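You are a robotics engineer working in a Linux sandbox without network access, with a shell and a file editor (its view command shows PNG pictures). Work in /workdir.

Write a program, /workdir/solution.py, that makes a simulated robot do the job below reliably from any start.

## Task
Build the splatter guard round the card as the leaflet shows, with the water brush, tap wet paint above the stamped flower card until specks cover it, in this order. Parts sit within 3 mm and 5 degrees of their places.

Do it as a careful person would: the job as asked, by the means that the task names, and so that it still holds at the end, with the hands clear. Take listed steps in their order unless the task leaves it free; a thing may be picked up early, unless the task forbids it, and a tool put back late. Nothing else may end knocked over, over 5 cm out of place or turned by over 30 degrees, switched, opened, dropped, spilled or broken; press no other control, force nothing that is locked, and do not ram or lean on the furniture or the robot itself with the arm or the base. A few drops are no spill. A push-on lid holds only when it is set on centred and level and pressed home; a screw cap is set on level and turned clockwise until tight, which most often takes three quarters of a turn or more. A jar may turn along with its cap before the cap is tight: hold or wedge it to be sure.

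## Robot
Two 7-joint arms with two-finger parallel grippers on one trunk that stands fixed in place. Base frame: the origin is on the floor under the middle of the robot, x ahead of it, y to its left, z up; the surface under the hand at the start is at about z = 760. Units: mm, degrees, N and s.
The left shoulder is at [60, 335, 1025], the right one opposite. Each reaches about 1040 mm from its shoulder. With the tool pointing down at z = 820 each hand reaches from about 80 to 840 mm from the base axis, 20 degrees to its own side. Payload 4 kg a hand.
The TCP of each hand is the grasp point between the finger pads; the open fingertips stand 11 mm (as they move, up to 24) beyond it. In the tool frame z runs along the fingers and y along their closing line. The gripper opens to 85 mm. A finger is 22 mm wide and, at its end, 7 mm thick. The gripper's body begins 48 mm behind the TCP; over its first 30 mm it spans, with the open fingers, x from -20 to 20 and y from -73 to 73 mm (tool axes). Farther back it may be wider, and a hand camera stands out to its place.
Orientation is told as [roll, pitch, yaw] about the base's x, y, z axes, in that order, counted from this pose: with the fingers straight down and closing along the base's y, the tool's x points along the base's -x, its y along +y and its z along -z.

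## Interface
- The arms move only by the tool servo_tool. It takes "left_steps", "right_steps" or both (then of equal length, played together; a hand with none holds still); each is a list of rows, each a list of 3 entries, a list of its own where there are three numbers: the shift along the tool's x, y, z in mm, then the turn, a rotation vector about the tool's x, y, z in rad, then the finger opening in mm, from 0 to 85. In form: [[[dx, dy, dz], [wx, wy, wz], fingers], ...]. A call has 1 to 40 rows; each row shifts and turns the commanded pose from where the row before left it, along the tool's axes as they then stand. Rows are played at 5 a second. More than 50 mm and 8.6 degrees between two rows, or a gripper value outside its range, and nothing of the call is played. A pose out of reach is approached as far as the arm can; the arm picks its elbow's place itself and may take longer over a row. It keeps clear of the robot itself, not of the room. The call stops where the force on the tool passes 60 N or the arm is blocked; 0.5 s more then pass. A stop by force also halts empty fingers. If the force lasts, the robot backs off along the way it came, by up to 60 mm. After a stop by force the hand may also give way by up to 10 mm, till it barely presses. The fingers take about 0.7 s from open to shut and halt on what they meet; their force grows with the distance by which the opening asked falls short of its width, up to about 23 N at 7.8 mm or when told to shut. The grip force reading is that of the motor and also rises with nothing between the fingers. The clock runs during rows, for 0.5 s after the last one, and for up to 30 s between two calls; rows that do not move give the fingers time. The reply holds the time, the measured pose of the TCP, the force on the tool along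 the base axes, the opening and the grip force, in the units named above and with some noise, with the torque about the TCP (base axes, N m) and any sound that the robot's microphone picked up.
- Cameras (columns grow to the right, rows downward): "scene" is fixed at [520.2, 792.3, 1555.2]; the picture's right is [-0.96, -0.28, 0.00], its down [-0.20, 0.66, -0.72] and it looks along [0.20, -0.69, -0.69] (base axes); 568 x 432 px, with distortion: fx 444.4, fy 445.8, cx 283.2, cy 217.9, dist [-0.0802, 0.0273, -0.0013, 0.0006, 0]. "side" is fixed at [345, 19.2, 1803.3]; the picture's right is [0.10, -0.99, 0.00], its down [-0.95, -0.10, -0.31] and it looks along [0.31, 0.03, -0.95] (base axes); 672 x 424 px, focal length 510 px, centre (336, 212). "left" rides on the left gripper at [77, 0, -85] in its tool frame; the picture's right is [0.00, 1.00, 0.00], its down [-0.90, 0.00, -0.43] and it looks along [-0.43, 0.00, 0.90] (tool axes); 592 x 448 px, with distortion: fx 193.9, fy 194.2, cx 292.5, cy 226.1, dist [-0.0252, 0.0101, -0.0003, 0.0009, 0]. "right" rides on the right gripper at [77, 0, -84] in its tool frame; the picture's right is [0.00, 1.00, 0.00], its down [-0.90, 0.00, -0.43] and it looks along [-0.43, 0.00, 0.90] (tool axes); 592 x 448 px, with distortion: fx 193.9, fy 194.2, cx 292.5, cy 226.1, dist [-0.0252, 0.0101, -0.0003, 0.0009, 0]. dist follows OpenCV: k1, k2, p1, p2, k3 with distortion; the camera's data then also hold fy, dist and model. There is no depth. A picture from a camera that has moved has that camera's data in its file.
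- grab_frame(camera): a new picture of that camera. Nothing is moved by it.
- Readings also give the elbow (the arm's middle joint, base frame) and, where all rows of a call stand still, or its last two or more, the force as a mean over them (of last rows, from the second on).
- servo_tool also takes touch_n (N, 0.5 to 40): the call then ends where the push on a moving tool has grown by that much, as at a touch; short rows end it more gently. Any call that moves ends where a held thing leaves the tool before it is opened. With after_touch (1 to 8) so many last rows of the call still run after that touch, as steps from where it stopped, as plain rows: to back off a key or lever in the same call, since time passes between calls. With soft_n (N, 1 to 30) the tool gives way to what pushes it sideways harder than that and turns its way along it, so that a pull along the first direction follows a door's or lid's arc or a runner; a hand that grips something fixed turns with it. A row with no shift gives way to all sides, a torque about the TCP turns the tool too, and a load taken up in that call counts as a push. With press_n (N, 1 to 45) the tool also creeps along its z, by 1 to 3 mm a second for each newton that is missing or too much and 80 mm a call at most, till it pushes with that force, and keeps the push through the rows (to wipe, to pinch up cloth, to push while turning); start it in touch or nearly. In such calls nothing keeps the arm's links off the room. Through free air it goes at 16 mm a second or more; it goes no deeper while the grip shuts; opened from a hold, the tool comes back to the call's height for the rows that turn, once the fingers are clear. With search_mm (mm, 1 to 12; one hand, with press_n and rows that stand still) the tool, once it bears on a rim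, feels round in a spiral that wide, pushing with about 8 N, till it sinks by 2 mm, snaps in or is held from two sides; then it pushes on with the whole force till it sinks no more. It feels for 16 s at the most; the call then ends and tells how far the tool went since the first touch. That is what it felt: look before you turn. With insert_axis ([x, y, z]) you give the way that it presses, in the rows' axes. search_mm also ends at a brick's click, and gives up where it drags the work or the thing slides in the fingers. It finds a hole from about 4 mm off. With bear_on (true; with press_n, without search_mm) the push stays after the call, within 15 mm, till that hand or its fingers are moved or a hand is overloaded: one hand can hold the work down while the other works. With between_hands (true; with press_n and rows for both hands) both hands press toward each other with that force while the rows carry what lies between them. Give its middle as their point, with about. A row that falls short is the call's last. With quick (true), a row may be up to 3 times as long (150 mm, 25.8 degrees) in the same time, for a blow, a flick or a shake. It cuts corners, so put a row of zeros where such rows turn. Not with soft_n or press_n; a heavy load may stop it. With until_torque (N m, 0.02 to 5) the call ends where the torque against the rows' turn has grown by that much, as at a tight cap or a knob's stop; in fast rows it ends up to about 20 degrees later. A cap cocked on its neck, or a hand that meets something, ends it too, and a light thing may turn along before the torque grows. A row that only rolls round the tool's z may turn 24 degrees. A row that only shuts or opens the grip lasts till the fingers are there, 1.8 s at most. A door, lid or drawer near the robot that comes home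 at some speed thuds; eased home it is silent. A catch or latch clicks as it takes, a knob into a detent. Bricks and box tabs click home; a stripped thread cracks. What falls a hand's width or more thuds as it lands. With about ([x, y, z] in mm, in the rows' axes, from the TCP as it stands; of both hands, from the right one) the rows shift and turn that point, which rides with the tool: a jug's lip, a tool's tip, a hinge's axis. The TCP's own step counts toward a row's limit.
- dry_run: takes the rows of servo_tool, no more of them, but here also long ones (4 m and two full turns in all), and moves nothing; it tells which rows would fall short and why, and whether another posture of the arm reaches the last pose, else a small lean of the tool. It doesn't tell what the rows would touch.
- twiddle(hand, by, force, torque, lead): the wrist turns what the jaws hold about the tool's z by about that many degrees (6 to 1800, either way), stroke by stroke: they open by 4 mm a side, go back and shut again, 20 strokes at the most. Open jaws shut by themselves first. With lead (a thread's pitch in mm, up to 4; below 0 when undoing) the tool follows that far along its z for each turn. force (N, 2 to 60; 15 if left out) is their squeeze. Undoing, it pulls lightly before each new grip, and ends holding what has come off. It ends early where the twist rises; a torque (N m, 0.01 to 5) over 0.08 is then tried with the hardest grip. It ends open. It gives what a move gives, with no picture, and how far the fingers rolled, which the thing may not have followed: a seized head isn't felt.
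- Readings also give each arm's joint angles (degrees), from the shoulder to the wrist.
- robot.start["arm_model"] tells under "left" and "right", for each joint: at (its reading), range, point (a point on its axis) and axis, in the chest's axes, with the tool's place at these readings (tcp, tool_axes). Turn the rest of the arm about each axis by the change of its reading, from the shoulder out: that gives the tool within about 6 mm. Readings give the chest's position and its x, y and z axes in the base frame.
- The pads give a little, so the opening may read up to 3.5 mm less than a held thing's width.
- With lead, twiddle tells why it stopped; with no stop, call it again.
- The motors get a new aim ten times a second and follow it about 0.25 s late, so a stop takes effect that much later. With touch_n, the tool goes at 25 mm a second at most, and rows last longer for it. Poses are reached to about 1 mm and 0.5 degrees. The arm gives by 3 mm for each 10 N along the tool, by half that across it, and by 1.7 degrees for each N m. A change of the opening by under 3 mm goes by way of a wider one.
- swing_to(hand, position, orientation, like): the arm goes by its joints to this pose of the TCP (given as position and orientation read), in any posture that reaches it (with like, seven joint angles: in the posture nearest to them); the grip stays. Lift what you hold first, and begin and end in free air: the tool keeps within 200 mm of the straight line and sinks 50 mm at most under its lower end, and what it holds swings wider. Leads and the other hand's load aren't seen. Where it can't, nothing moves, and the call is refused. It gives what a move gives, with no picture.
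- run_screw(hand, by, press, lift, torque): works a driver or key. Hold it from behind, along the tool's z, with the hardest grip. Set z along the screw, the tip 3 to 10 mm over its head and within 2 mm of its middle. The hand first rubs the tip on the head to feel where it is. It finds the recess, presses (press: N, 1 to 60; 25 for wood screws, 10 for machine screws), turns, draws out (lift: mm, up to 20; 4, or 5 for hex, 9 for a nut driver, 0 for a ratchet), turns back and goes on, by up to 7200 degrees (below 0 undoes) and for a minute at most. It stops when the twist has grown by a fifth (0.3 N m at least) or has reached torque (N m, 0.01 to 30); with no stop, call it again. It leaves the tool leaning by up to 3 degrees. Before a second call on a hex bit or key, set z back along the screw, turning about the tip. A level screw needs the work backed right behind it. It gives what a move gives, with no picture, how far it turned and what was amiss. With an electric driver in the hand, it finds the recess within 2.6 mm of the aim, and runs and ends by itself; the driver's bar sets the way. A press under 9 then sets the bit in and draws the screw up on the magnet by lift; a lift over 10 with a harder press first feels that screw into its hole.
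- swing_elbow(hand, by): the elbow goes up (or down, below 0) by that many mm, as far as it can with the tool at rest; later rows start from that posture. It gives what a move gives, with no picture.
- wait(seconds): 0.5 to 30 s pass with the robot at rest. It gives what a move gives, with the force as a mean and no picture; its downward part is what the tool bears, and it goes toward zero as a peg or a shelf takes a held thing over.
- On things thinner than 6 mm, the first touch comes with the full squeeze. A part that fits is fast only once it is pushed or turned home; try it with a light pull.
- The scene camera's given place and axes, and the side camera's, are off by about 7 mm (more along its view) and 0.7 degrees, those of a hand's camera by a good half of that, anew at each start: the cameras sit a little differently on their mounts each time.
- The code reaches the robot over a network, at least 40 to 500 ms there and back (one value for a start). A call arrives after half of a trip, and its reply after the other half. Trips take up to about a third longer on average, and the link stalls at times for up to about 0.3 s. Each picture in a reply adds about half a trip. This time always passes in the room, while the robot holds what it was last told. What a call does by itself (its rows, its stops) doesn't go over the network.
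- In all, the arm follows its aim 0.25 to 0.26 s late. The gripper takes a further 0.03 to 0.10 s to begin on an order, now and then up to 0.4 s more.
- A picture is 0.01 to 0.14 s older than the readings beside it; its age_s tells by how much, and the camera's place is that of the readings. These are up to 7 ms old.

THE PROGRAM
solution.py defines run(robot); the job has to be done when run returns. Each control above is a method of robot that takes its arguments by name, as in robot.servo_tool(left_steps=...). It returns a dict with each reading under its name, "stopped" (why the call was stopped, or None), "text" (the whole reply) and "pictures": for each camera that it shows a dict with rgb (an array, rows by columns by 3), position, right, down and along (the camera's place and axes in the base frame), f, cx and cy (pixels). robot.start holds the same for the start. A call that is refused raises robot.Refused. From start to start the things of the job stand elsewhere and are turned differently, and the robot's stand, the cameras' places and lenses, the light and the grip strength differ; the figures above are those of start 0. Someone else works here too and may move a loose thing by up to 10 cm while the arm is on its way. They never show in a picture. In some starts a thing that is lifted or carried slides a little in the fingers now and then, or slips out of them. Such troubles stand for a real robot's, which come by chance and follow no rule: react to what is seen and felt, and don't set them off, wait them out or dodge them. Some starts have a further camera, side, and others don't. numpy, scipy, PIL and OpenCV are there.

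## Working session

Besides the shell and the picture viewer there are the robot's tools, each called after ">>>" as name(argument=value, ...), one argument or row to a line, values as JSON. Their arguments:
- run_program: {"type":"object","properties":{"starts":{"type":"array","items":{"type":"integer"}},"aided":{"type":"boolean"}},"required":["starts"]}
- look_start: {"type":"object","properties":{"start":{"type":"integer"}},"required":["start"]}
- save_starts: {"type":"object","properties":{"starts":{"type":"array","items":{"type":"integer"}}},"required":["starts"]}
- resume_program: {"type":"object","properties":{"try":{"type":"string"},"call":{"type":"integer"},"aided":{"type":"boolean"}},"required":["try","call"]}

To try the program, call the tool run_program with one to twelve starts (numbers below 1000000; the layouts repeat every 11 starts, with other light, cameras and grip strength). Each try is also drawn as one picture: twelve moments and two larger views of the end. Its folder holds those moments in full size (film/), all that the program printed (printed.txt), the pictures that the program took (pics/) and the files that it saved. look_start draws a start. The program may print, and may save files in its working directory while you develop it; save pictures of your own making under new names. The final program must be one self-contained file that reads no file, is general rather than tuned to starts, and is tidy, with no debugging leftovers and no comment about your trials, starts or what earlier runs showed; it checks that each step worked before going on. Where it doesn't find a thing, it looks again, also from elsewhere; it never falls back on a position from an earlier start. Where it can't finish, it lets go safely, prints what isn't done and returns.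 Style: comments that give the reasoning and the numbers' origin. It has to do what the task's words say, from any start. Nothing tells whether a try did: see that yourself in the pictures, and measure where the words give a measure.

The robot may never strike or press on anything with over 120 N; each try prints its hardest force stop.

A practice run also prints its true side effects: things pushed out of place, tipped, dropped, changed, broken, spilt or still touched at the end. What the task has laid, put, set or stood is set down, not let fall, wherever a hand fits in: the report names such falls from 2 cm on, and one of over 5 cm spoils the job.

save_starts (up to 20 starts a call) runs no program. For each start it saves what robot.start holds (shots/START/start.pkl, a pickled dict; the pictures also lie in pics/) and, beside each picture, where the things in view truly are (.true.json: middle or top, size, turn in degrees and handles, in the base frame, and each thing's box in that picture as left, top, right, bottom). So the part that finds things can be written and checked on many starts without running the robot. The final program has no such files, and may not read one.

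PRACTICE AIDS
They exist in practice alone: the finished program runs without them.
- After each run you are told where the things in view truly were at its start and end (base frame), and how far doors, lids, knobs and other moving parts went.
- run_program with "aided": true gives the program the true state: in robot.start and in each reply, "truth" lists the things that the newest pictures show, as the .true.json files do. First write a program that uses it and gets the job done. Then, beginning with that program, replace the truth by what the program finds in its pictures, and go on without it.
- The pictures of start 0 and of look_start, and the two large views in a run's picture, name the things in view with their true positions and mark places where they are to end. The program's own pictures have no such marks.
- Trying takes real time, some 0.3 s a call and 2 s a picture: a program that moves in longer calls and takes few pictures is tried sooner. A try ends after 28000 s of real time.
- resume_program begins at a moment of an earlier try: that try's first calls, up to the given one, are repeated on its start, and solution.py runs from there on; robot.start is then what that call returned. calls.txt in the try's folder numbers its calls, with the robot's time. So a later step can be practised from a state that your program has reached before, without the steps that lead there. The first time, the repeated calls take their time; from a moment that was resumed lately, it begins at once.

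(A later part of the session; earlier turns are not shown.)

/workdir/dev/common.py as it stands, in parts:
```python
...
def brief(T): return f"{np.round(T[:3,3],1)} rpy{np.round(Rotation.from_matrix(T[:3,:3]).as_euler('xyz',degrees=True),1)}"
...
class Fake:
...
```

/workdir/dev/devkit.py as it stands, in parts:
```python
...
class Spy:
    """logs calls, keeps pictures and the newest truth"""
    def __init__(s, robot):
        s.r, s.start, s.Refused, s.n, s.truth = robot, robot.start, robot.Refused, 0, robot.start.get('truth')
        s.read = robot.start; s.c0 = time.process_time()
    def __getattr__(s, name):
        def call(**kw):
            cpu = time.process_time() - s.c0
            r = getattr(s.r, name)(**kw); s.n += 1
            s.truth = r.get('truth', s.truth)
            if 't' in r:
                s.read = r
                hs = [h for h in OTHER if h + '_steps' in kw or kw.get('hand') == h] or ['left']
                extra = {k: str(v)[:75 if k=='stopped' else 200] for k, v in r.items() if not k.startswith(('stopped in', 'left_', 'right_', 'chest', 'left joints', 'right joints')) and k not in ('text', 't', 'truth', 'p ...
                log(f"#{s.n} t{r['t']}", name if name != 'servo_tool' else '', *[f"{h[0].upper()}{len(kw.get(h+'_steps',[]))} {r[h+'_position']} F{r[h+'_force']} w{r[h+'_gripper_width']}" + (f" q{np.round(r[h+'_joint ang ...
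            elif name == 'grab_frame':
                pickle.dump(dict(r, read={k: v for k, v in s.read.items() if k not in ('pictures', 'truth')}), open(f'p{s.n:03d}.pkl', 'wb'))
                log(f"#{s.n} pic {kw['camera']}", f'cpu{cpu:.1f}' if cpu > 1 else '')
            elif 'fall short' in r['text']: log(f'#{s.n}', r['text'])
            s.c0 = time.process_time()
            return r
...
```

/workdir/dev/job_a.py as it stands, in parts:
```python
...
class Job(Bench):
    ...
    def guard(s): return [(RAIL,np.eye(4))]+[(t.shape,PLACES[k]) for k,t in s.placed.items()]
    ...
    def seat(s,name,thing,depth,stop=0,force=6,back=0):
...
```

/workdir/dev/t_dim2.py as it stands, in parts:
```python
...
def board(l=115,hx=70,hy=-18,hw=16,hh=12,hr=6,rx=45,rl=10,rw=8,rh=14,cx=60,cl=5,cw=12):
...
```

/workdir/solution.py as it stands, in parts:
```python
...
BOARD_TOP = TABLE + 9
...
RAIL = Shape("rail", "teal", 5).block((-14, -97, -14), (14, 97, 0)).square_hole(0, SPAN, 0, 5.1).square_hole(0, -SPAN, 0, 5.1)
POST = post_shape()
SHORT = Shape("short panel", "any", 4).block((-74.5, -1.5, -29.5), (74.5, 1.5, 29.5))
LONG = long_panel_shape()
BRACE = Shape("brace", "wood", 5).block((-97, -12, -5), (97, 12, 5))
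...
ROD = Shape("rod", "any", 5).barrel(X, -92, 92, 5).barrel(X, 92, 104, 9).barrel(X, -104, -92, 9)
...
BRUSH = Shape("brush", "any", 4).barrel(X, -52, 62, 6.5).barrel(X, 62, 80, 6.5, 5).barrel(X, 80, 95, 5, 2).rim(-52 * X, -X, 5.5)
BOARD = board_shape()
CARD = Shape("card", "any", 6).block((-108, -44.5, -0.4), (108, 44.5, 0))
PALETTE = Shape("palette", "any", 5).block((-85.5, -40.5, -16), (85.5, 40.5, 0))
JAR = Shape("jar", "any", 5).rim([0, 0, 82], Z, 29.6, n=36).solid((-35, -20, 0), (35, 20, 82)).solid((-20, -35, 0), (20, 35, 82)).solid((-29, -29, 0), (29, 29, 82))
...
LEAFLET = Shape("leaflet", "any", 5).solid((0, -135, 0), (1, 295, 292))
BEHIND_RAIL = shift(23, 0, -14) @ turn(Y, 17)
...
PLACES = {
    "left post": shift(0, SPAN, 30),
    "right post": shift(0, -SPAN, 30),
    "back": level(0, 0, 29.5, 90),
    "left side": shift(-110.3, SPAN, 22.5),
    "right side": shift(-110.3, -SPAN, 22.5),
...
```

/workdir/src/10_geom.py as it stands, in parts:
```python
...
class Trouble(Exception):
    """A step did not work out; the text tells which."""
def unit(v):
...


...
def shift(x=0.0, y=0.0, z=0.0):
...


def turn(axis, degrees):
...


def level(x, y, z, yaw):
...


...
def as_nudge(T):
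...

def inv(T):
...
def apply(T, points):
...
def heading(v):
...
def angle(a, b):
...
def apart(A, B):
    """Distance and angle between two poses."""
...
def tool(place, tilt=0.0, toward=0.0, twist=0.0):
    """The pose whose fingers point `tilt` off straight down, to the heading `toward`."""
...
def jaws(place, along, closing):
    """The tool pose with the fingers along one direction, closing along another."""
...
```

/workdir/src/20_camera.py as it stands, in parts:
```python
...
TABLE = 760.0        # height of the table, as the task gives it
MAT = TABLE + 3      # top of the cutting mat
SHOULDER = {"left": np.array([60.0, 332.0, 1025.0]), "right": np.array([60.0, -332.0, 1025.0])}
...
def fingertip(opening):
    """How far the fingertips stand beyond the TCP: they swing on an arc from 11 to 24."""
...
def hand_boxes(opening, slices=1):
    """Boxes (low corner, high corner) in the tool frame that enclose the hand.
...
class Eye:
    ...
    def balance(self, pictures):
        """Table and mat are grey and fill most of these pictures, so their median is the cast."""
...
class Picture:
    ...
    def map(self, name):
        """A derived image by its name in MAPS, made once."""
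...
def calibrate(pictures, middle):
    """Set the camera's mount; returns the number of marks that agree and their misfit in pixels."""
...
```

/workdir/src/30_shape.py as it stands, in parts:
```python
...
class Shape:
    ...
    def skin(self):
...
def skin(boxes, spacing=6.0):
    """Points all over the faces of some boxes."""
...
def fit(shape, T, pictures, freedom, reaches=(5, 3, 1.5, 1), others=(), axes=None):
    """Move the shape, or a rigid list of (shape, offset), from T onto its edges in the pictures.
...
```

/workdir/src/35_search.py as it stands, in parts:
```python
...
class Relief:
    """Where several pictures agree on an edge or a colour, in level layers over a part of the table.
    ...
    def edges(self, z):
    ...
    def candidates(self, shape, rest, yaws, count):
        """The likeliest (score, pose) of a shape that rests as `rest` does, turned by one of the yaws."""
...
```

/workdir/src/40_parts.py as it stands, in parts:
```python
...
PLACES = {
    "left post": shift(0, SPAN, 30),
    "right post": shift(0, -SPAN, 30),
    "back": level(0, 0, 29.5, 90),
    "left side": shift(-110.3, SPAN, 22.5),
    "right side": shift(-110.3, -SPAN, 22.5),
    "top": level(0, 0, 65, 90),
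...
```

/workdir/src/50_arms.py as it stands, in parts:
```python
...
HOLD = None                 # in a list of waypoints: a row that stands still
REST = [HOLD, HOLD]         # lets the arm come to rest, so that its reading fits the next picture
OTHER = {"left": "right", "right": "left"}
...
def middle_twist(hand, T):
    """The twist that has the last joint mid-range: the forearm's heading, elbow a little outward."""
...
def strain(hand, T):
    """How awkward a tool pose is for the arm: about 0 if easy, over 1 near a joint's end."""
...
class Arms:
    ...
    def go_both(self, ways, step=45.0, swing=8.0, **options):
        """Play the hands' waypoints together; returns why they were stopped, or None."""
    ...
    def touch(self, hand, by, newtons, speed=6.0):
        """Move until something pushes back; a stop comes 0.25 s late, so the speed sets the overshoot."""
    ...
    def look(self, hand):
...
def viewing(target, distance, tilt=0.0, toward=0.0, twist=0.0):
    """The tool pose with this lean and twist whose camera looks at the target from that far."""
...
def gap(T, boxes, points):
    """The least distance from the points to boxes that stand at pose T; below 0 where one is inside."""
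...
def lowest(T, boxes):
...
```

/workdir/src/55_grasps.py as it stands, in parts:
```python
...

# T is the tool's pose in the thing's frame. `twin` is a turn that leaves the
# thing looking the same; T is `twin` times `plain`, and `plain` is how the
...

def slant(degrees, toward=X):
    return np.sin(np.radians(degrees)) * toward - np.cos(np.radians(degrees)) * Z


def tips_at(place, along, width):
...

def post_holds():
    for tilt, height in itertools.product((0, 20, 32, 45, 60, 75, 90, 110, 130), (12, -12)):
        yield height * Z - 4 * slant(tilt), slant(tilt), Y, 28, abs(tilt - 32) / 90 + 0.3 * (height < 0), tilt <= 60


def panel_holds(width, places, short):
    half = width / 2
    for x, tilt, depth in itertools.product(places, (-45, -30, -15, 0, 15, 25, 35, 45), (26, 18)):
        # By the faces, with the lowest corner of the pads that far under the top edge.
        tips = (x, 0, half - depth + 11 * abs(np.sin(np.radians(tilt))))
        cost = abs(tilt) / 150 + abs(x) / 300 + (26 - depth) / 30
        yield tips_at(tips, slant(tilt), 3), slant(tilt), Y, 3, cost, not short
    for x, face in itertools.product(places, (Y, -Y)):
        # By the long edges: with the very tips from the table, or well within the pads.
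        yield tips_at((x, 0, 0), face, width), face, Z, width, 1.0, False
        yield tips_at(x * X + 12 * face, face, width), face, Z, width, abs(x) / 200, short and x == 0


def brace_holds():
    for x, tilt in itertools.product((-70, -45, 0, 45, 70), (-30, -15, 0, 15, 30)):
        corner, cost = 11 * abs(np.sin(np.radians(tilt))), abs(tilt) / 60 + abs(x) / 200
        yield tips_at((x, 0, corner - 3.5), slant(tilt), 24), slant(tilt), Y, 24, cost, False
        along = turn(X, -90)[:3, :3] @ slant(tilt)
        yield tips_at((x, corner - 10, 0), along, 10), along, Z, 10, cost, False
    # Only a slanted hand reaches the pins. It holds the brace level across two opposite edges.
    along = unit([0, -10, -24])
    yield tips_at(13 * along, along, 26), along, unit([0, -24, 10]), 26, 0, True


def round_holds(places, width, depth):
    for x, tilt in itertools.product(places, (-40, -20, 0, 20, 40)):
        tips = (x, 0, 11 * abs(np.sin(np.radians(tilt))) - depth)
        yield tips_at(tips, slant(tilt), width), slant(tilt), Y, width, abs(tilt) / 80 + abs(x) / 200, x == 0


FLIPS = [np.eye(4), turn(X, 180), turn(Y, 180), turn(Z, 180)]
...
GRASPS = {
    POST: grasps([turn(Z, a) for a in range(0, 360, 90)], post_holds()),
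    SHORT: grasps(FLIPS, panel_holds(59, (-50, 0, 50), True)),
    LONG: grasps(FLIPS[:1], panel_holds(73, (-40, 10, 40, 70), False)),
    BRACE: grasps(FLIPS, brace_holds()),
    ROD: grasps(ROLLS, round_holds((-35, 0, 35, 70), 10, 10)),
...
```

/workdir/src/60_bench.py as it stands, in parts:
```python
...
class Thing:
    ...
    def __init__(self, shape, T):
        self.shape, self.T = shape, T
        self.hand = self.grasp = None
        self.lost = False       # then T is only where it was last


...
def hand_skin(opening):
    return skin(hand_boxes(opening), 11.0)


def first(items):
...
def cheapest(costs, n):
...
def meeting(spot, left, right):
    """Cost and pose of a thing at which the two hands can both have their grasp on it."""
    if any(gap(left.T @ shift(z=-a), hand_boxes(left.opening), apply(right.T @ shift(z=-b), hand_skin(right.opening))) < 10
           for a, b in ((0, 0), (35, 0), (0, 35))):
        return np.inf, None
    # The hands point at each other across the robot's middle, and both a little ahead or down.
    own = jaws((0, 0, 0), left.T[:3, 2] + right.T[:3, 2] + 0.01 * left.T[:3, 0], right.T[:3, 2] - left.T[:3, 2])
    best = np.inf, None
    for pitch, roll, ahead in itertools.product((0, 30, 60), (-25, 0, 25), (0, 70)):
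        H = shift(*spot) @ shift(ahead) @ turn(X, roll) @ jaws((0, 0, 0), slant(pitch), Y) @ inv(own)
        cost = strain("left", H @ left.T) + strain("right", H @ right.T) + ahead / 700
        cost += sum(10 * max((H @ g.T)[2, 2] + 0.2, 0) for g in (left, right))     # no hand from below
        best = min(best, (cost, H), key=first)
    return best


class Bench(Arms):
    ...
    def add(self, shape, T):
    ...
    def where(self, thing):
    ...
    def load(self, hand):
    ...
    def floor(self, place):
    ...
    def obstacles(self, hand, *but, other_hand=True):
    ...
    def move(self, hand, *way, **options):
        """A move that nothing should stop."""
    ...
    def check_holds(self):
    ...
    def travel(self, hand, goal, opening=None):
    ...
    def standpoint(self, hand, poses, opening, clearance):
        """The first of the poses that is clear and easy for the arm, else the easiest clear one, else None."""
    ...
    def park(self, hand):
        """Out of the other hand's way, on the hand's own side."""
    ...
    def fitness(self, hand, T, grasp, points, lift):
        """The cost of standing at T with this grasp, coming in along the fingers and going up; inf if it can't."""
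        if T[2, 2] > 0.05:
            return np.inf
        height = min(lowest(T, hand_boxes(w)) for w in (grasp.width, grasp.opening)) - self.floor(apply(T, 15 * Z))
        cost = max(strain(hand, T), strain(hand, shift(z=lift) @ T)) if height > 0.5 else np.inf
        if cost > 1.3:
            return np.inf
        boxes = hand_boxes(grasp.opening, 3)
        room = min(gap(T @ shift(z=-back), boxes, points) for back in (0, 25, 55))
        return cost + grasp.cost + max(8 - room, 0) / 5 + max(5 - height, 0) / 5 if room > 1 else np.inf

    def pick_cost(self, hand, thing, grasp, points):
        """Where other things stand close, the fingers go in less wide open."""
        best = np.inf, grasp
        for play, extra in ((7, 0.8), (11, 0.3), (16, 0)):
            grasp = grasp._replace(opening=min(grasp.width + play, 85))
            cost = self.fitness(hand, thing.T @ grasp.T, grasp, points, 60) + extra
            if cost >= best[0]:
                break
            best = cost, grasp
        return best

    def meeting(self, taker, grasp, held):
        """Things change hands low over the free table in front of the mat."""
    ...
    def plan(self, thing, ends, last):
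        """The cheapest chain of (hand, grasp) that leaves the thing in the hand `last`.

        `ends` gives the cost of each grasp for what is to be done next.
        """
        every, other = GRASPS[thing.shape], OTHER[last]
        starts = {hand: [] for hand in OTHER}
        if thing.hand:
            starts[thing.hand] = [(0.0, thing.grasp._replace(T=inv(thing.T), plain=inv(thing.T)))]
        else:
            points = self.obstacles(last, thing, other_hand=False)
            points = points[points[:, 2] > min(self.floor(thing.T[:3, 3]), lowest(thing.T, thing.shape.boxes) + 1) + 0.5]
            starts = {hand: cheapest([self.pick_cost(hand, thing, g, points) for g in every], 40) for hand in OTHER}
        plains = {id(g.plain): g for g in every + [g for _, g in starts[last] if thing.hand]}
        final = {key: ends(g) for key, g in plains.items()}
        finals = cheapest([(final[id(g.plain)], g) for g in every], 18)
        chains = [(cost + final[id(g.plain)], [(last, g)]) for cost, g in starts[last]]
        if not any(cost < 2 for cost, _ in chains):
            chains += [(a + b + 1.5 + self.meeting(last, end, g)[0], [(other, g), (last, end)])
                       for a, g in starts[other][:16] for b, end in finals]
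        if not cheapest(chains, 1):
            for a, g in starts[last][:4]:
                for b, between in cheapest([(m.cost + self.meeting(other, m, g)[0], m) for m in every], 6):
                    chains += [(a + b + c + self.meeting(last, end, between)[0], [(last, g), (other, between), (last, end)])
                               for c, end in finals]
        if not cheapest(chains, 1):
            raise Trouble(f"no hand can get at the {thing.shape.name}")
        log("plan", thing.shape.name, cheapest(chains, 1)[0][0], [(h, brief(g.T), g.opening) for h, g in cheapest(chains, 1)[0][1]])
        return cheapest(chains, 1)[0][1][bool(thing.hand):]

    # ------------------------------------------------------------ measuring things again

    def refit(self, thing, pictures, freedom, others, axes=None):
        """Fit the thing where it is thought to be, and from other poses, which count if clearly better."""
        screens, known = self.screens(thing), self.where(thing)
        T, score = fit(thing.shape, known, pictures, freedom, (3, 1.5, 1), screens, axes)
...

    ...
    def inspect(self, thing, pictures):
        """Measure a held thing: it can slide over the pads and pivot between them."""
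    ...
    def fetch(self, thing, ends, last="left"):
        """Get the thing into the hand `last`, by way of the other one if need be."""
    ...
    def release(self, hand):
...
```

```bash
cd /workdir; python3 - <<'EOF'
p='src/55_grasps.py'; s=open(p).read()
a=s.index('# T is the tool'); b=s.index('def slant')
s=s[:a]+'''# T is the tool's pose in the thing's frame. It is `plain` turned by a twin: a
# turn that leaves the thing looking the same. `plain` is how the hand sits
# once the thing's frame has been renamed by that turn.
Grasp = collections.namedtuple("Grasp", "T width opening cost plain final")


def grasps(twins, holds, upset=0.0):
    """All variants of the holds (place, along, closing, width, cost, may it set the part in)."""
    plains = [(jaws(place, along, side * closing), *rest) for place, along, closing, *rest in holds for side in (1, -1)]
    return [Grasp(twin @ T, width, min(width + 16, 85), cost + upset * (twin[2, 2] < 0), T, final)
            for T, width, cost, final in plains for twin in twins]


'''+s[b:]
s=s.replace("panel_holds(59, (-50, 0, 50), True))","panel_holds(59, (-50, 0, 50), True), upset=0.6)").replace("grasps(FLIPS, brace_holds())","grasps(FLIPS, brace_holds(), upset=0.6)")
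open(p,'w').write(s)
EOF
cat > src/70_survey.py <<'EOF'


# ---------------------------------------------------------------- finding the things

# Tool poses for calibration, as unlike as the wrist allows: twist, tilt, heading of the tilt, place.
VIEWS = [(150, 0, 0, (0, 0, 230)), (100, 30, 0, (-40, -30, 160)), (70, 30, 90, (0, -40, 220)), (20, 35, 90, (0, -60, 140)),
         (0, 35, -90, (0, 80, 190)), (-50, 30, -30, (-20, 40, 130)), (-90, 25, 0, (30, -20, 200))]
# The share of its edges that must be seen. Plain outlines need more, as the mat's edge and grid are like them.
PROOF = collections.defaultdict(lambda: 0.62, {BOARD: 0.45, CARD: 0.8, BRUSH: 0.75})


def within_reach(hand, T):
    return min((shift(-back) @ T for back in range(0, 200, 20)), key=lambda U: max(strain(hand, U), 0.7))


class Survey(Bench):
    """Finds the things, at the start and whenever one is lost."""

    def __init__(self, robot):
        super().__init__(robot)
        self.rail = self.card = self.palette = self.brush = None

    def spot_rail(self):
        """Roughly where the work is: from the hands as they stand, else from further places."""
        for ahead, aside in ((0, 0), (-60, 120), (60, -240)):
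            if ahead:
                self.go_both({hand: [shift(ahead, aside) @ self.aim[hand], *REST] for hand in OTHER})
            pictures = [self.look(hand) for hand in OTHER]
            for picture in pictures:
                picture.eye.balance([picture])
            relief = Relief(pictures, (450, -450), (1050, 650), 4)
            for _, T in relief.candidates(RAIL, shift(z=MAT + 14), range(-45, 46, 3), 3):
                T, score = fit(RAIL, T, pictures, (6, 20, 2, 0.2, 0.2, 3), (16, 10, 5, 3, 2))
                if score > 0.15:
                    return level(*T[:2, 3], MAT + 14, heading(T[:3, 0]))
        raise Trouble("the rail is not to be seen")

    def calibration_round(self):
        """Both hands look at the table from seven sides; returns the pictures once the cameras are known."""
        middles = {"left": apply(self.home, (-230, 80, -17)), "right": apply(self.home, (-230, -280, 3))}
        marks = {"left": apply(self.home, (-190, 80, 0)), "right": apply(self.home, (-190, -130, 0))}
        for aside in (0, 40):
            pictures = {hand: [] for hand in OTHER}
            for twist, tilt, toward, place in VIEWS:
                self.go_both({hand: [within_reach(hand, tool(middles[hand] + place + aside * Y, tilt, toward, side * twist)), *REST]
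                              for hand, side in (("left", -1), ("right", 1))})
                for hand in OTHER:
                    pictures[hand].insert(0, self.look(hand))
            for hand in OTHER:
                self.eyes[hand].balance(pictures[hand])
            results = [calibrate(pictures[hand], marks[hand]) for hand in OTHER]
            log("cal", results)
            if all(count >= 30 and misfit < 0.7 for count, misfit in results):
                return pictures
        raise Trouble("the hand cameras could not be calibrated")

    def look_round(self, place):
        """Pictures of a place from four sides, by the nearer hand unless that one is full."""
        hand = "left" if place[1] > 0 else "right"
        if self.load(hand) and abs(place[1]) < 250:
            hand = OTHER[hand]
        if abs(self.aim[OTHER[hand]][1, 3] - place[1]) < 450:
            self.park(OTHER[hand])
        target, pictures = np.array([*place[:2], TABLE + 25]), []
        toward = heading(target - SHOULDER[hand])
        middle = middle_twist(hand, tool(target))
        for twist in middle + np.array([135, 45, -45, -135]) * (1 if self.twist[hand] > middle else -1):
            views = [viewing(target, far, tilt, toward, twist) for far in (230, 280, 330) for tilt in (0, 15, 30, 45)]
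            T = self.standpoint(hand, views, 85, 25)
            if T is not None:
                with contextlib.suppress(Trouble):
                    self.travel(hand, T, None if self.load(hand) else 85)
                    pictures.append(self.look(hand))
        return pictures

    def vacant(self, shape, T):
        """Whether no known thing fills that place."""
        inner = apply(T, 0.7 * shape.skin[::7] + 0.3 * shape.skin.mean(0))
        for thing in self.things:
            local, boxes = apply(inv(self.where(thing)), inner)[:, None], thing.shape.boxes
            if not thing.lost and ((local > boxes[:, 0]) & (local < boxes[:, 1])).all(2).any(1).mean() > 0.2:
                return False
        return True

    def search(self, shape, relief, guesses=()):
        """The pose of one more thing of this shape, or None. The guesses are tried first."""
        def best(poses):
            freedom = (4, 4, 4, 6, 6, 6) if shape is POST else (4, 4, 3, 3, 3, 3) if shape in GRASPS else (4, 4, 0.3, 0.1, 0.1, 3)
            fits = [fit(shape, T, relief.pictures, freedom, (6, 4, 2, 1.5, 1), screens) for T in poses]
            return max([(score, T) for T, score in fits if self.vacant(shape, T)], key=first, default=(0, None))

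        screens = self.screens()
        score, T = best(guesses)
        if score < PROOF[shape]:
            floors = (TABLE + 1, BOARD_TOP) if shape in GRASPS else (TABLE,) if shape in (BOARD, JAR) else (MAT,)
            likely = [[T for _, T in relief.candidates(shape, shift(z=floor) @ lying, yaws, 10) if self.vacant(shape, T)]
                      for lying, yaws in RESTS[shape] for floor in floors]
            score, T = best([T for poses in likely for T in poses[:2 if shape is POST else 4]])
        log("search", shape.name, score, "" if T is None else brief(T))
        if score < PROOF[shape]:
            return None
        if shape is POST:       # its two ends differ only by the tenon and the pin
            T = max((T, T @ turn(X, 180)), key=lambda U: fit(POST_ENDS, U, relief.pictures, [0.3] * 6, (1.5, 1), screens)[1]
                    + 0.3 * (U[2, 2] > 0.95))
        return T

    def find(self, shape, near, relief=None, guesses=()):
        """Search the pictures at hand, then look afresh: at the place, then at others round it."""
        T = relief and self.search(shape, relief, guesses)
        for step in ((0, 0), (-140, 0), (0, -220), (0, 220), (-140, -220), (-140, 220)):
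            if T is None:
                place = np.clip(near[:2] + step, (380, -600), (self.home[0, 3] - 80, 600))
                pictures = self.look_round(place)
                T = self.search(shape, Relief(pictures, place - 250, place + 250), guesses) if len(pictures) > 1 else None
        if T is None:
            raise Trouble(f"the {shape.name} is not to be found")
        return T

    def find_again(self, thing):
        if thing.lost:
            thing.T, thing.lost = self.find(thing.shape, thing.T[:3, 3], guesses=[thing.T]), False

    def survey(self):
        def found(shape, relief, guesses=()):
            middle = np.array([relief.xs.mean(), relief.ys.mean()])
            return self.add(shape, self.find(shape, middle, relief, guesses))

        self.home = self.spot_rail()
        leaflet = self.add(LEAFLET, self.home @ BEHIND_RAIL)
        pictures = self.calibration_round()
        corner = self.home[:2, 3]
        mat = Relief(pictures["left"], corner + (-400, -270), corner + (60, 420))
        self.rail, self.card, self.palette, self.brush = (found(shape, mat) for shape in (RAIL, CARD, PALETTE, BRUSH))
        self.home = self.rail.T = level(*self.rail.T[:2, 3], MAT + 14, heading(self.rail.T[:3, 0]))
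        leaflet.T = self.home @ BEHIND_RAIL
        beside = Relief(pictures["right"] + self.look_round(corner + (-200, -470)), corner + (-440, -760), corner + (100, -200))
        self.board = found(BOARD, beside)
        jar = self.search(JAR, beside)
        if jar is not None:
            self.add(JAR, jar)
        for shape in (LONG, LONG, SHORT, ROD, BRACE, POST, POST):
            found(shape, beside, [self.board.T @ slot @ turn(Z, a) for slot in RACK.get(shape, []) for a in (0, 180)])
EOF
cat > src/75_build.py <<'EOF'


# ---------------------------------------------------------------- building the guard

# For each place: the part, and how far above its seat it first meets the guard.
STEPS = {"left post": (POST, 10), "right post": (POST, 10), "back": (SHORT, 60), "left side": (LONG, 59),
         "right side": (LONG, 59), "top": (BRACE, 13), "bar": (ROD, 18)}
# The joints take a part within about 1 mm, so misses are tried again on a 1 mm grid.
PECKS = [[(0, 0), (0, 0), (0, 1), (0, -1)], [(0, 0), (-1, 0), (1, 0), (-1, 1), (1, -1), (1, 1), (-1, -1)],
         [(0, 0), (2, 0), (-2, 0), (0, 2), (0, -2)]]


def error(name, T):
    """How far a part at T, in the rail's frame, is off its place: mm and degrees."""
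    shape = STEPS[name][0]
    twins = {POST: [turn(Z, a) for a in range(0, 360, 90)], LONG: [FLAT]}.get(shape, FLIPS)
    distance, turned = min((apart(PLACES[name], T @ twin) for twin in twins), key=sum)
    return distance, 90 - abs(angle(T[:3, 0], Y) - 90) if shape is ROD else turned


class Builder(Survey):
    """The left hand sets the parts in; the right one hands them over and looks on from the side."""

    def __init__(self, robot):
        super().__init__(robot)
        self.placed = {}

    def seat_of(self, name, *offset):
        return self.rail.T @ shift(*offset) @ PLACES[name]

    def offset(self, name, thing):
        return apply(inv(self.rail.T), self.where(thing)[:3, 3]) - PLACES[name][:3, 3]

    def watch(self):
        """Bring the right camera to the guard's right side."""
        target = apply(self.rail.T, (-70, -50, 50))
        views = [viewing(target, far, tilt, toward, toward) for far in (270, 330) for tilt in (70, 55) for toward in (70, 55, 40)]
        T = self.standpoint("right", views, 85, 30)
        if T is not None:
            self.travel("right", T, 85)

    def see_guard(self):
        """Pictures by both hands. The rail lies loose, so its pose is brought up to date by each."""
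        pictures = [self.look(hand) for hand in OTHER]
        firm = {name: thing for name, thing in self.placed.items() if thing.shape not in (LONG, ROD)}
        frame = [(RAIL, np.eye(4))] + [(thing.shape, PLACES[name]) for name, thing in firm.items()]
        screens = self.screens(self.rail, *firm.values())
        T, score = fit(frame, self.rail.T, pictures[:1], (2, 2, 0.05, 0.02, 0.02, 1), (3, 1.5, 1), screens)
        log("  guard", as_nudge(inv(self.rail.T) @ T), score)
        if score < 0.35:
            raise Trouble("the guard is not as it was")
        for thing in self.placed.values():
            thing.T = T @ inv(self.rail.T) @ thing.T
        self.rail.T = T
        # Between them the two cameras are off by up to 1 mm; let the right one agree about the guard.
        seen, score = fit(frame, T, pictures[1:], (1, 1, 1, 0.05, 0.05, 0.05), (3, 1.5, 1), screens)
        log("  right sees", as_nudge(inv(T) @ seen)[:3], score)
        if score > 0.35:
            pictures[1].stated = T @ inv(seen) @ pictures[1].stated
        return pictures

    def enter(self, name, thing):
        """Peck lightly at the joint until the part sinks in: 6 N sideways would slide the whole mat."""
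        depth = STEPS[name][1]
        # A side panel passes the rail with no play, so it goes down 2.5 farther out.
        out = 2.5 if thing.shape is LONG else 0
        for pecks in PECKS:
            self.inspect(thing, self.see_guard())
            for x, y in pecks:
                hover = self.seat_of(name, x - out, y, depth + 3) @ inv(thing.T)
                above = self.offset(name, thing)[2] - depth - 3
                if above > 5:       # the first way down, which leads the back panel between the pins
                    hover = shift(z=above * (thing.shape is SHORT)) @ hover
                self.move("left", hover, HOLD, step=6)
                self.touch("left", (0, 0, depth - 7 - self.offset(name, thing)[2]), 4 if out else 6)
                self.check_holds()
                log("  peck", x, y, self.offset(name, thing) - [0, 0, depth])
                if self.offset(name, thing)[2] < depth - 3.5:
                    return
            self.move("left", shift(z=5) @ self.aim["left"], *REST)
        raise Trouble(f"the {thing.shape.name} does not go in")

    def lower(self, name, thing, height):
        self.touch("left", (0, 0, height - self.offset(name, thing)[2]), 5, 12)
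        self.check_holds()
        log("  down", self.offset(name, thing))
        if self.offset(name, thing)[2] > max(height, 0) + 3:
            raise Trouble(f"the {thing.shape.name} sticks")

    def line_up(self, name, thing, aim):
        """Nothing guides a side panel or the rod lengthwise, so correct its place just above its seat."""
        self.inspect(thing, self.see_guard())
        for _ in range(8):
            self.move("left", self.seat_of(name, *aim) @ inv(thing.T), *REST, step=3)
            log("  lined up", self.offset(name, thing))
            if (np.abs(self.offset(name, thing) - aim) < (0.8, 0.6, 1.0)).all():
                break

    def let_down_back(self, thing):
        """The lower finger is in the back panel's way: open, carry it down on that fingertip, and slide out."""
        T, rail = self.aim["left"], self.rail.T
        tip = (0, -42.5 * np.sign(T[2, 1]), fingertip(85))
        dipped = rail @ turn(Y, 20) @ inv(rail) @ T
        way = [shift(*(apply(rail, (x, 0, z)) - apply(dipped, tip))) @ dipped for x, z in ((6, 12), (-15, 12), (-60, 40))]
        thing.T, thing.hand = self.seat_of("back"), None
        self.move("left", 68, 76, T @ shift(z=4), 85, HOLD, step=4)
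        self.move("left", way[0], HOLD, step=6, swing=3)
        self.move("left", way[1], step=5)
        self.move("left", way[2], *REST)

    def sits(self, name, thing, pictures):
        """Whether the pictures show the part in its place, with a margin on the task's 3 mm and 5 degrees."""
        T, score = fit(thing.shape, self.seat_of(name), pictures, (2, 2, 1, 1, 1, 2), (4, 2, 1.5, 1), self.screens(thing))
        distance, turned = error(name, inv(self.rail.T) @ T)
        log("  sits", name, as_nudge(inv(self.seat_of(name)) @ T), score, "TRUE", true_error(self, name))
        good = score > 0.35 and distance < 2.3 and turned < 4
        thing.T, thing.lost = T, not good
        return good

    def set_in(self, name):
        shape, depth = STEPS[name]
        spare = [thing for thing in self.things if thing.shape is shape and thing not in self.placed.values()]
        thing = max(spare, key=lambda t: (bool(t.hand), -t.failures, t.T[1, 3]))
        thing.failures += 1
        # The hand holds the back panel by its top and bottom edges, and so stops 32 above its seat.
        stop = 32 if shape is SHORT else 0
        goal, points = self.seat_of(name, 0, 0, stop), self.obstacles("left", thing, other_hand=False)
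        self.fetch(thing, lambda g: self.fitness("left", goal @ g.plain, g, points, depth + 20 - stop) if g.final else np.inf)
        self.travel("left", self.seat_of(name, 0, 0, depth + 18) @ inv(thing.T))
        self.watch()
        self.enter(name, thing)
        if shape is SHORT:
            self.lower(name, thing, stop)
            self.let_down_back(thing)
        elif shape in (LONG, ROD):
            self.lower(name, thing, 4)
            self.line_up(name, thing, (-0.3, 0, 0.8))
            self.release("left")
        else:
            self.lower(name, thing, -3)
            self.release("left")
        if not self.sits(name, thing, self.see_guard()):
            raise Trouble(f"the {shape.name} does not sit right")
        self.placed[name] = thing

    def build(self):
        for name in STEPS:
            if name not in self.placed:
                log("=====", name); save(self, name.replace(" ", "_"))
                self.set_in(name)
EOF
sed -i 's/        self.lost = False       # then T is only where it was last/&\n        self.failures = 0/' src/60_bench.py
cat >> dev/devkit.py <<'EOF'
def save(s,name):
    ix=lambda t: None if t is None else s.things.index(t)
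    pickle.dump(dict(eyes={h:(e.mount,e.gain) for h,e in s.eyes.items()},things=[dict(vars(t),shape=t.shape.name,grasp=t.grasp and tuple(t.grasp)) for t in s.things],
        refs={k:ix(v) for k,v in vars(s).items() if isinstance(v,Thing)},placed={k:ix(t) for k,t in s.placed.items()},
        rest={k:v for k,v in vars(s).items() if k not in ('robot','last','eyes','things','placed') and not isinstance(v,Thing)},read={k:v for k,v in s.last.items() if k not in('pictures','truth')}),open(f'{name}_{s.robot.n+BASE}.state','wb')); log('SAVED',name,'call',s.robot.n+BASE)
def restore(s,f):
    global BASE
    BASE=int(f.split('_')[-1][:-6])
    d=pickle.load(open(f,'rb')); sh={x.name:x for x in globals().values() if isinstance(x,Shape)}
    for h,e in s.eyes.items(): e.mount,e.gain=d['eyes'][h]
    for v in d['things']:
        t=s.add(None,None); vars(t).update(v,shape=sh[v['shape']],grasp=v['grasp'] and Grasp(*v['grasp']))
    vars(s).update(d['rest']); vars(s).update({k:s.things[i] for k,i in d['refs'].items()}); s.placed={k:s.things[i] for k,i in d['placed'].items()}
BASE=0
def true_error(s,name):
    tr=getattr(s.robot,'seen',{}); w={POST:'post',SHORT:'short',LONG:'long',BRACE:'brace',ROD:'rod'}[STEPS[name][0]]
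    r=tr.get('green guard rail'); c=[t for k,v in tr.items() if w in k for t in v]
    if not(r and c): return ''
    R=level(*r[0]['centre'][:2],777,r[0]['yaw']+90); e=[(apply(inv(R),t['centre'])-PLACES[name][:3,3]-[0,0,1.5*(w=='post')],t['yaw'],t.get('tilt')) for t in c]
    return *min(e,key=lambda x:np.linalg.norm(x[0])),r[0]['centre']
EOF
python3 - <<'EOF'
p='/workdir/dev/devkit.py'; s=open(p).read()
s=s.replace("s.read = robot.start; s.c0","s.seen = {}; s.read = robot.start; s.c0").replace('''            if 't' in r:
''','''            for nm in {t['name'] for t in s.truth or []}: s.seen[nm]=[t for t in s.truth if t['name']==nm]
            if 't' in r:
''').replace('''.astype(int).tolist()}" if''','''.astype(int).tolist()} e{r[h+'_elbow'][2]:.0f}" if''').replace("f\"#{s.n} t","f\"#{s.n+BASE} t").replace("f\"#{s.n} pic","f\"#{s.n+BASE} pic").replace("f'p{s.n:03d}.pkl'","f'p{s.n+BASE:03d}.pkl'")
open(p,'w').write(s)
EOF
cat > dev/main_b.py <<'EOF'
import traceback
def run(robot):
    j=Builder(Spy(robot))
    try:
        j.survey(); j.build(); save(j,'built')
    except Exception: log(traceback.format_exc())
EOF
cat > dev/t_plan.py <<'EOF'
exec(open('/workdir/dev/common.py').read())
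sh={x.name:x for x in list(globals().values()) if isinstance(x,Shape)}
_log=log
def log(*a): pass
for n in map(int,sys.argv[1:]):
    read=pickle.load(open(sorted(glob.glob(f'/workdir/runs/052_start{n}/p*.pkl'))[-1],'rb'))['read']
    s=Builder(Fake(read))
    for nm,T in pickle.load(open(f'/workdir/runs/052_start{n}/things.pkl','rb')): s.add(sh[nm],T)
    s.rail,s.card,s.palette,s.brush,s.board=s.things[:5]; s.home=s.rail.T; s.add(LEAFLET,s.home@BEHIND_RAIL); s.brush.T=s.home@level(-166,-163,-7.5,180); s.palette.T=s.home@level(-156,256,1,-55)
    out=[]
    for name,(shape,depth) in STEPS.items():
        thing=max([t for t in s.things if t.shape is shape and t not in s.placed.values()],key=lambda t:t.T[1,3]); stop=32*(shape is SHORT)
        goal,points=s.seat_of(name,0,0,stop),s.obstacles('left',thing,other_hand=False); t0=time.time(); C=[]
        def log(*a): C.append(a[2])
        try:
            ch=s.plan(thing,lambda g:s.fitness('left',goal@g.plain,g,points,depth+20-stop) if g.final else np.inf,'left')
            out.append(f"{shape.name[:3]} {C[0]:.1f} {''.join(h[0] for h,g in ch)} t{angle((thing.T@ch[0][1].T)[:3,2],-Z):.0f} o{ch[0][1].opening-ch[0][1].width} e{angle((goal@ch[-1][1].plain)[:3,2],-Z):.0f} f{''.join(str(int((g.T@inv(g.plain))[2,2]<0)) for h,g in ch)} {time.time()-t0:.0f}s")
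        except Trouble as e: out.append(shape.name+' FAIL')
        thing.T=s.seat_of(name); s.placed[name]=thing
    print(n,' | '.join(out))
EOF
python3 dev/t_plan.py $(seq 11 21)
```

```text
11 pos 0.1 l t32 o16 e32 f0 1s | pos 0.2 l t32 o16 e32 f0 1s | sho 2.0 rl t0 o16 e90 f01 2s | lon 0.4 l t24 o16 e25 f0 2s | lon 0.4 l t25 o16 e25 f0 1s | bra 5.5 rl t0 o7 e22 f01 1s | rod 1.2 l t40 o16 e40 f0 1s
12 post FAIL | pos 0.0 l t32 o16 e32 f0 1s | sho 1.9 rl t0 o16 e90 f01 3s | lon 0.2 l t0 o16 e0 f0 2s | lon 0.3 l t15 o16 e15 f0 2s | bra 4.5 rl t0 o7 e23 f01 1s | rod 0.8 l t20 o16 e20 f0 1s
13 post FAIL | post FAIL | sho 1.9 rl t0 o16 e90 f01 2s | lon 0.4 l t25 o16 e25 f0 2s | lon 0.4 l t25 o16 e25 f0 1s | bra 2.7 rl t0 o16 e23 f01 1s | rod 1.7 l t28 o16 e20 f0 1s
14 post FAIL | pos 0.7 l t61 o16 e60 f0 1s | sho 1.9 rl t0 o16 e90 f01 3s | lon 0.3 l t15 o16 e15 f0 2s | lon 0.4 l t15 o16 e15 f0 2s | bra 4.5 rl t0 o7 e23 f01 1s | rod 1.4 l t28 o16 e20 f0 1s
15 pos 0.2 l t32 o16 e32 f0 1s | pos 0.3 l t46 o16 e45 f0 1s | sho 1.9 rl t0 o16 e90 f01 3s | lon 0.3 l t15 o16 e15 f0 2s | lon 0.4 l t15 o16 e15 f0 1s | bra 4.8 rl t0 o7 e23 f01 1s | rod 1.4 l t40 o16 e40 f0 1s
16 pos 0.0 l t32 o16 e32 f0 1s | post FAIL | sho 1.9 rl t0 o16 e90 f01 3s | lon 0.3 l t15 o16 e15 f0 2s | lon 0.3 l t15 o16 e15 f0 2s | bra 2.6 rl t0 o16 e22 f01 1s | rod 1.1 l t40 o16 e40 f0 1s
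17 pos 1.3 l t20 o16 e20 f0 1s | pos 0.2 l t33 o16 e32 f0 1s | sho 1.9 rl t0 o16 e90 f01 3s | lon 0.3 l t15 o16 e15 f0 2s | lon 0.3 l t15 o16 e15 f0 2s | bra 4.5 rl t0 o7 e23 f01 1s | rod 1.3 l t40 o16 e40 f0 1s
18 post FAIL | pos 0.3 l t45 o16 e45 f0 1s | sho 1.9 rl t0 o16 e90 f01 2s | lon 0.4 l t25 o16 e25 f0 2s | lon 0.5 l t25 o16 e25 f0 1s | bra 4.8 rl t1 o7 e23 f01 1s | rod 1.7 l t44 o16 e40 f0 1s
19 pos 0.2 l t32 o16 e32 f0 1s | post FAIL | sho 1.9 rl t0 o16 e90 f01 3s | lon 0.2 l t0 o16 e0 f0 2s | lon 0.3 l t15 o16 e15 f0 2s | bra 2.5 rl t0 o16 e23 f01 1s | rod 0.7 l t20 o16 e20 f0 1s
20 post FAIL | pos 0.4 l t46 o16 e45 f0 1s | sho 1.9 rl t0 o16 e90 f01 3s | lon 0.3 l t15 o16 e15 f0 2s | lon 0.4 l t25 o16 e25 f0 2s | bra 4.5 rl t0 o7 e23 f01 1s | rod 1.5 l t28 o16 e20 f0 1s
21 pos 0.3 l t33 o16 e32 f0 1s | post FAIL | sho 1.9 rl t0 o16 e90 f01 3s | lon 0.3 l t15 o16 e15 f0 2s | lon 0.3 l t15 o16 e15 f0 2s | bra 2.4 rl t0 o16 e23 f01 1s | rod 1.1 l t40 o16 e40 f0 1s
```

```bash
cd /workdir; python3 - <<'EOF'
p='src/55_grasps.py'; s=open(p).read()
a=s.index('def post_holds'); b=s.index('def panel_holds')
s=s[:a]+'''def post_holds():
    for tilt, height in itertools.product((0, 20, 32, 45, 60, 75, 90, 110, 130), (12, -3, -18)):
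        yield height * Z - 4 * slant(tilt), slant(tilt), Y, 28, abs(tilt - 32) / 90 + (12 - height) / 80, tilt <= 60
    for tilt in (0, 25, 45, 60):
        # By the pin, with a corner of the pads: that leaves the body free for the other hand.
        corner = np.array([-11 * np.cos(np.radians(2 * tilt)), 0, 32])
        yield tips_at(corner + 11 * slant(tilt + 90), slant(tilt), 8), slant(tilt), Y, 8, 0.8 + tilt / 200, False


'''+s[b:]
s=s.replace("(-70, -45, 0, 45, 70)","(-70, -38, 0, 38, 70)")
open(p,'w').write(s)
p='src/60_bench.py'; s=open(p).read()
a=s.index('    if any(gap(left.T @ shift'); b=s.index('        return np.inf, None')
s=s[:a]+'''    if any(gap(a.T @ shift(z=-back), hand_boxes(a.width + 16, 3), apply(b.T, hand_skin(b.width))) < 6
           for back in (0, 35) for a, b in ((left, right), (right, left))):
'''+s[b:]
s=s.replace("return skin(hand_boxes(opening), 11.0)","return skin(hand_boxes(opening, 2), 11.0)")
s=s.replace("return cost + grasp.cost + max(8","return cost + max(8").replace("grasp, points, 60) + extra","grasp, points, 60) + grasp.cost + extra")
s=s.replace("cheapest([(final[id(g.plain)], g) for g in every], 18)","cheapest([(final[id(g.plain)] + g.cost, g) for g in every], 48)")
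a=s.index('        chains = [(cost + final'); b=s.index('    # ------------------------------------------------------------ measuring things again')
s=s[:a]+'''        best = min([(cost + final[id(g.plain)], [g]) for cost, g in starts[last]] + [(12.0, [])], key=first)

        def hand_over(best, chains):
            for cost, chain in sorted([(a + b + 1.5, [*chain, end]) for a, chain in chains for b, end in finals], key=first):
                if cost < best[0]:
                    best = min(best, (cost + self.meeting(last, chain[-1], chain[-2])[0], chain), key=first)
            return best

        best = hand_over(best, [(cost, [g]) for cost, g in starts[other]])
        for cost, g in starts[last][:4] if best[0] > 6 else []:
            best = hand_over(best, cheapest([(cost + 1.5 + m.cost + self.meeting(other, m, g)[0], [g, m]) for m in every], 8))
        if not best[1]:
            raise Trouble(f"no hand can get at the {thing.shape.name}")
        log("plan", thing.shape.name, best[0], [(brief(g.T), g.opening) for g in best[1]])
        return list(zip((last, other, last)[-len(best[1]):], best[1]))[bool(thing.hand):]

'''+s[b:]
open(p,'w').write(s)
EOF
sed -i 's/ o{ch\[0\]\[1\].opening-ch\[0\]\[1\].width}/ w{ch[0][1].width}+{ch[0][1].opening-ch[0][1].width}/' dev/t_plan.py; python3 dev/t_plan.py $(seq 11 21) | cut -d'|' -f1,2,3,6
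```

```text
11 pos 0.1 l t32 w28+16 e32 f0 2s | pos 0.1 l t45 w28+16 e45 f0 1s | sho 2.3 rl t0 w3+16 e90 f00 2s | bra 6.0 rl t0 w24+7 e22 f01 7s 
12 post FAIL | pos 0.0 l t32 w28+16 e32 f0 1s | sho 2.2 rl t0 w3+16 e90 f00 3s | bra 5.0 rl t0 w24+7 e23 f01 1s 
13 post FAIL | post FAIL | sho 2.3 rl t15 w3+16 e90 f00 2s | bra 3.2 rl t0 w24+16 e23 f01 1s 
14 pos 2.9 rl t26 w8+16 e60 f00 2s | pos 0.3 l t61 w28+16 e60 f0 1s | sho 2.3 rl t15 w3+16 e90 f00 3s | bra 5.0 rl t0 w24+7 e23 f01 1s 
15 pos 0.1 l t45 w28+16 e45 f0 2s | pos 0.2 l t46 w28+16 e45 f0 1s | sho 2.3 rl t0 w3+16 e90 f00 2s | bra 5.3 rl t0 w24+7 e23 f01 0s 
16 pos 0.0 l t32 w28+16 e32 f0 2s | pos 2.9 rl t65 w8+16 e60 f00 1s | sho 2.3 rl t0 w3+16 e90 f00 3s | bra 3.2 rl t0 w24+16 e22 f01 1s 
17 pos 1.2 l t20 w28+16 e20 f0 2s | pos 0.2 l t46 w28+16 e45 f0 2s | sho 2.3 rl t0 w3+16 e90 f00 3s | bra 5.1 rl t0 w24+7 e23 f01 1s 
18 post FAIL | pos 0.1 l t45 w28+16 e45 f0 1s | sho 2.3 rl t15 w3+16 e90 f00 2s | bra 5.3 rl t1 w24+7 e23 f01 1s 
19 pos 0.2 l t32 w28+16 e32 f0 1s | pos 3.0 rl t42 w8+16 e60 f00 1s | sho 2.2 rl t0 w3+16 e90 f00 3s | bra 3.0 rl t0 w24+16 e23 f01 1s 
20 pos 2.9 rl t25 w8+16 e60 f00 2s | pos 0.2 l t46 w28+16 e45 f0 1s | sho 2.3 rl t15 w3+16 e90 f00 2s | bra 5.0 rl t0 w24+7 e23 f01 1s 
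21 pos 0.3 l t33 w28+16 e32 f0 2s | pos 3.0 rl t79 w8+16 e60 f00 1s | sho 2.3 rl t0 w3+16 e90 f00 2s | bra 3.0 rl t0 w24+16 e23 f01 1s 
```

```bash
cd /workdir; python3 - <<'EOF'
p='src/55_grasps.py'; s=open(p).read()
a=s.index("    # Only a slanted hand"); b=s.index('def round_holds')
s=s[:a]+'''    # Only a slanted hand reaches the pins. It holds the brace level across two opposite edges.
    across = unit([0, -24, 10])
    for x, tilt in ((0, 0), (0, 30), (0, -30), (-25, 35), (25, -35)):
        along = turn(X, -22.6)[:3, :3] @ slant(tilt)
        yield tips_at(x * X + 15 * along, along, 26), along, across, 26, abs(tilt) / 150 + abs(x) / 100, True


'''+s[b:]
s=s.replace("(-30, -15, 0, 15, 30)):\n        corner","(-45, -30, -15, 0, 15, 30, 45)):\n        corner").replace("brace_holds(), upset=0.6","brace_holds(), upset=2.5")
open(p,'w').write(s)
p='src/60_bench.py'; s=open(p).read()
s=s.replace("for g in every], 40) for hand in OTHER}","for g in every], 150) for hand in OTHER}")
open(p,'w').write(s)
EOF
python3 dev/t_plan.py 11 12 13 16 18 | cut -d'|' -f1,2,6; python3 - <<'EOF'
import pickle,glob
for f in [sorted(glob.glob('/workdir/runs/021_start0/p*.pkl'))[-1]]+[f'/workdir/runs/052_start{n}/p029.pkl' for n in (19,21)]+[f'/workdir/runs/052_start{n}/p030.pkl' for n in (13,16)]:
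    print([{k:v for k,v in t.items() if k in('name','yaw','tilt','now')} for t in pickle.load(open(f,'rb'))['truth'] if 'brace' in t['name'] or 'short' in t['name']])
EOF
```

```text
11 pos 0.1 l t32 w28+16 e32 f0 2s | pos 0.1 l t45 w28+16 e45 f0 1s | bra 7.6 lrl t30 w24+7 e22 f000 9s 
12 post FAIL | pos 0.0 l t32 w28+16 e32 f0 1s | bra 5.1 rl t15 w24+7 e41 f00 1s 
13 post FAIL | post FAIL | bra 3.1 rl t15 w24+16 e37 f00 1s 
16 pos 0.0 l t32 w28+16 e32 f0 2s | pos 2.9 rl t65 w8+16 e60 f00 1s | bra 3.3 rl t0 w24+16 e41 f00 2s 
18 pos 2.9 rl t25 w8+16 e60 f00 3s | pos 0.1 l t45 w28+16 e45 f0 1s | bra 5.2 rl t30 w24+7 e37 f00 1s 
[{'name': 'short guard panel', 'yaw': -90.0, 'tilt': 180}, {'name': 'wooden guard brace', 'yaw': -90.0, 'tilt': 180}]
[{'name': 'short guard panel', 'yaw': -2.0, 'tilt': 0}, {'name': 'wooden guard brace', 'yaw': -6.0, 'tilt': 0}]
[{'name': 'short guard panel', 'yaw': 0.0, 'tilt': 0}, {'name': 'wooden guard brace', 'yaw': -42.0, 'tilt': 0}]
[{'name': 'short guard panel', 'yaw': -1.0, 'tilt': 0}, {'name': 'wooden guard brace', 'yaw': 169.0, 'tilt': 0}]
[{'name': 'short guard panel', 'yaw': 0.0, 'tilt': 0}, {'name': 'wooden guard brace', 'yaw': 176.0, 'tilt': 0}]
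```

```bash
cd /workdir; sed -n '1,9p' dev/t_plan.py > dev/t_p2.py; cat >> dev/t_p2.py <<'EOF'
    for t in s.things:
        if t.shape is POST and t.T[2,2]<.5:
            print(n,t.T[:3,3],t.T[:3,2]); pts=s.obstacles('left',t,other_hand=False); pts=pts[pts[:,2]>min(s.floor(t.T[:3,3]),lowest(t.T,t.shape.boxes)+1)+.5]
            for h in OTHER:
                print('  ',h,[(round(c,1),g.width,round(angle(g.plain[:3,2],-Z)),round(apply(g.plain,4*Z)[2])) for c,g in cheapest([s.pick_cost(h,t,g,pts) for g in GRASPS[POST]],16)])
d=lambda g:(g.width,round(angle(g.plain[:3,2],-Z)),round(apply(g.plain,4*Z)[2]))
ok=collections.defaultdict(set)
for g in GRASPS[POST][::4]:
    for e in GRASPS[POST]:
        if e.final and s.meeting('left',e,g)[0]<2: ok[d(g)].add(d(e)[1:])
for k,v in ok.items(): print(k,sorted(v))
EOF
python3 dev/t_p2.py 12 13
```

```text
12 [ 738.92 -100.88  774.58] [1.   0.01 0.  ]
   left []
   right []
13 [ 604.18 -243.12  783.46] [-0.68 -0.74  0.01]
   left []
   right []
13 [ 471.13 -250.06  778.6 ] [-0.89 -0.45  0.  ]
   left []
   right []
(28, 130, -18) [(0, 12), (45, 12)]
(8, 0, 52) [(60, -18), (60, -3)]
(8, 25, 55) [(45, -18), (60, -18), (60, -3)]
(8, 45, 54) [(45, -18), (60, -18), (60, -3)]
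(8, 60, 52) [(45, -18), (60, -18), (60, -3)]
```

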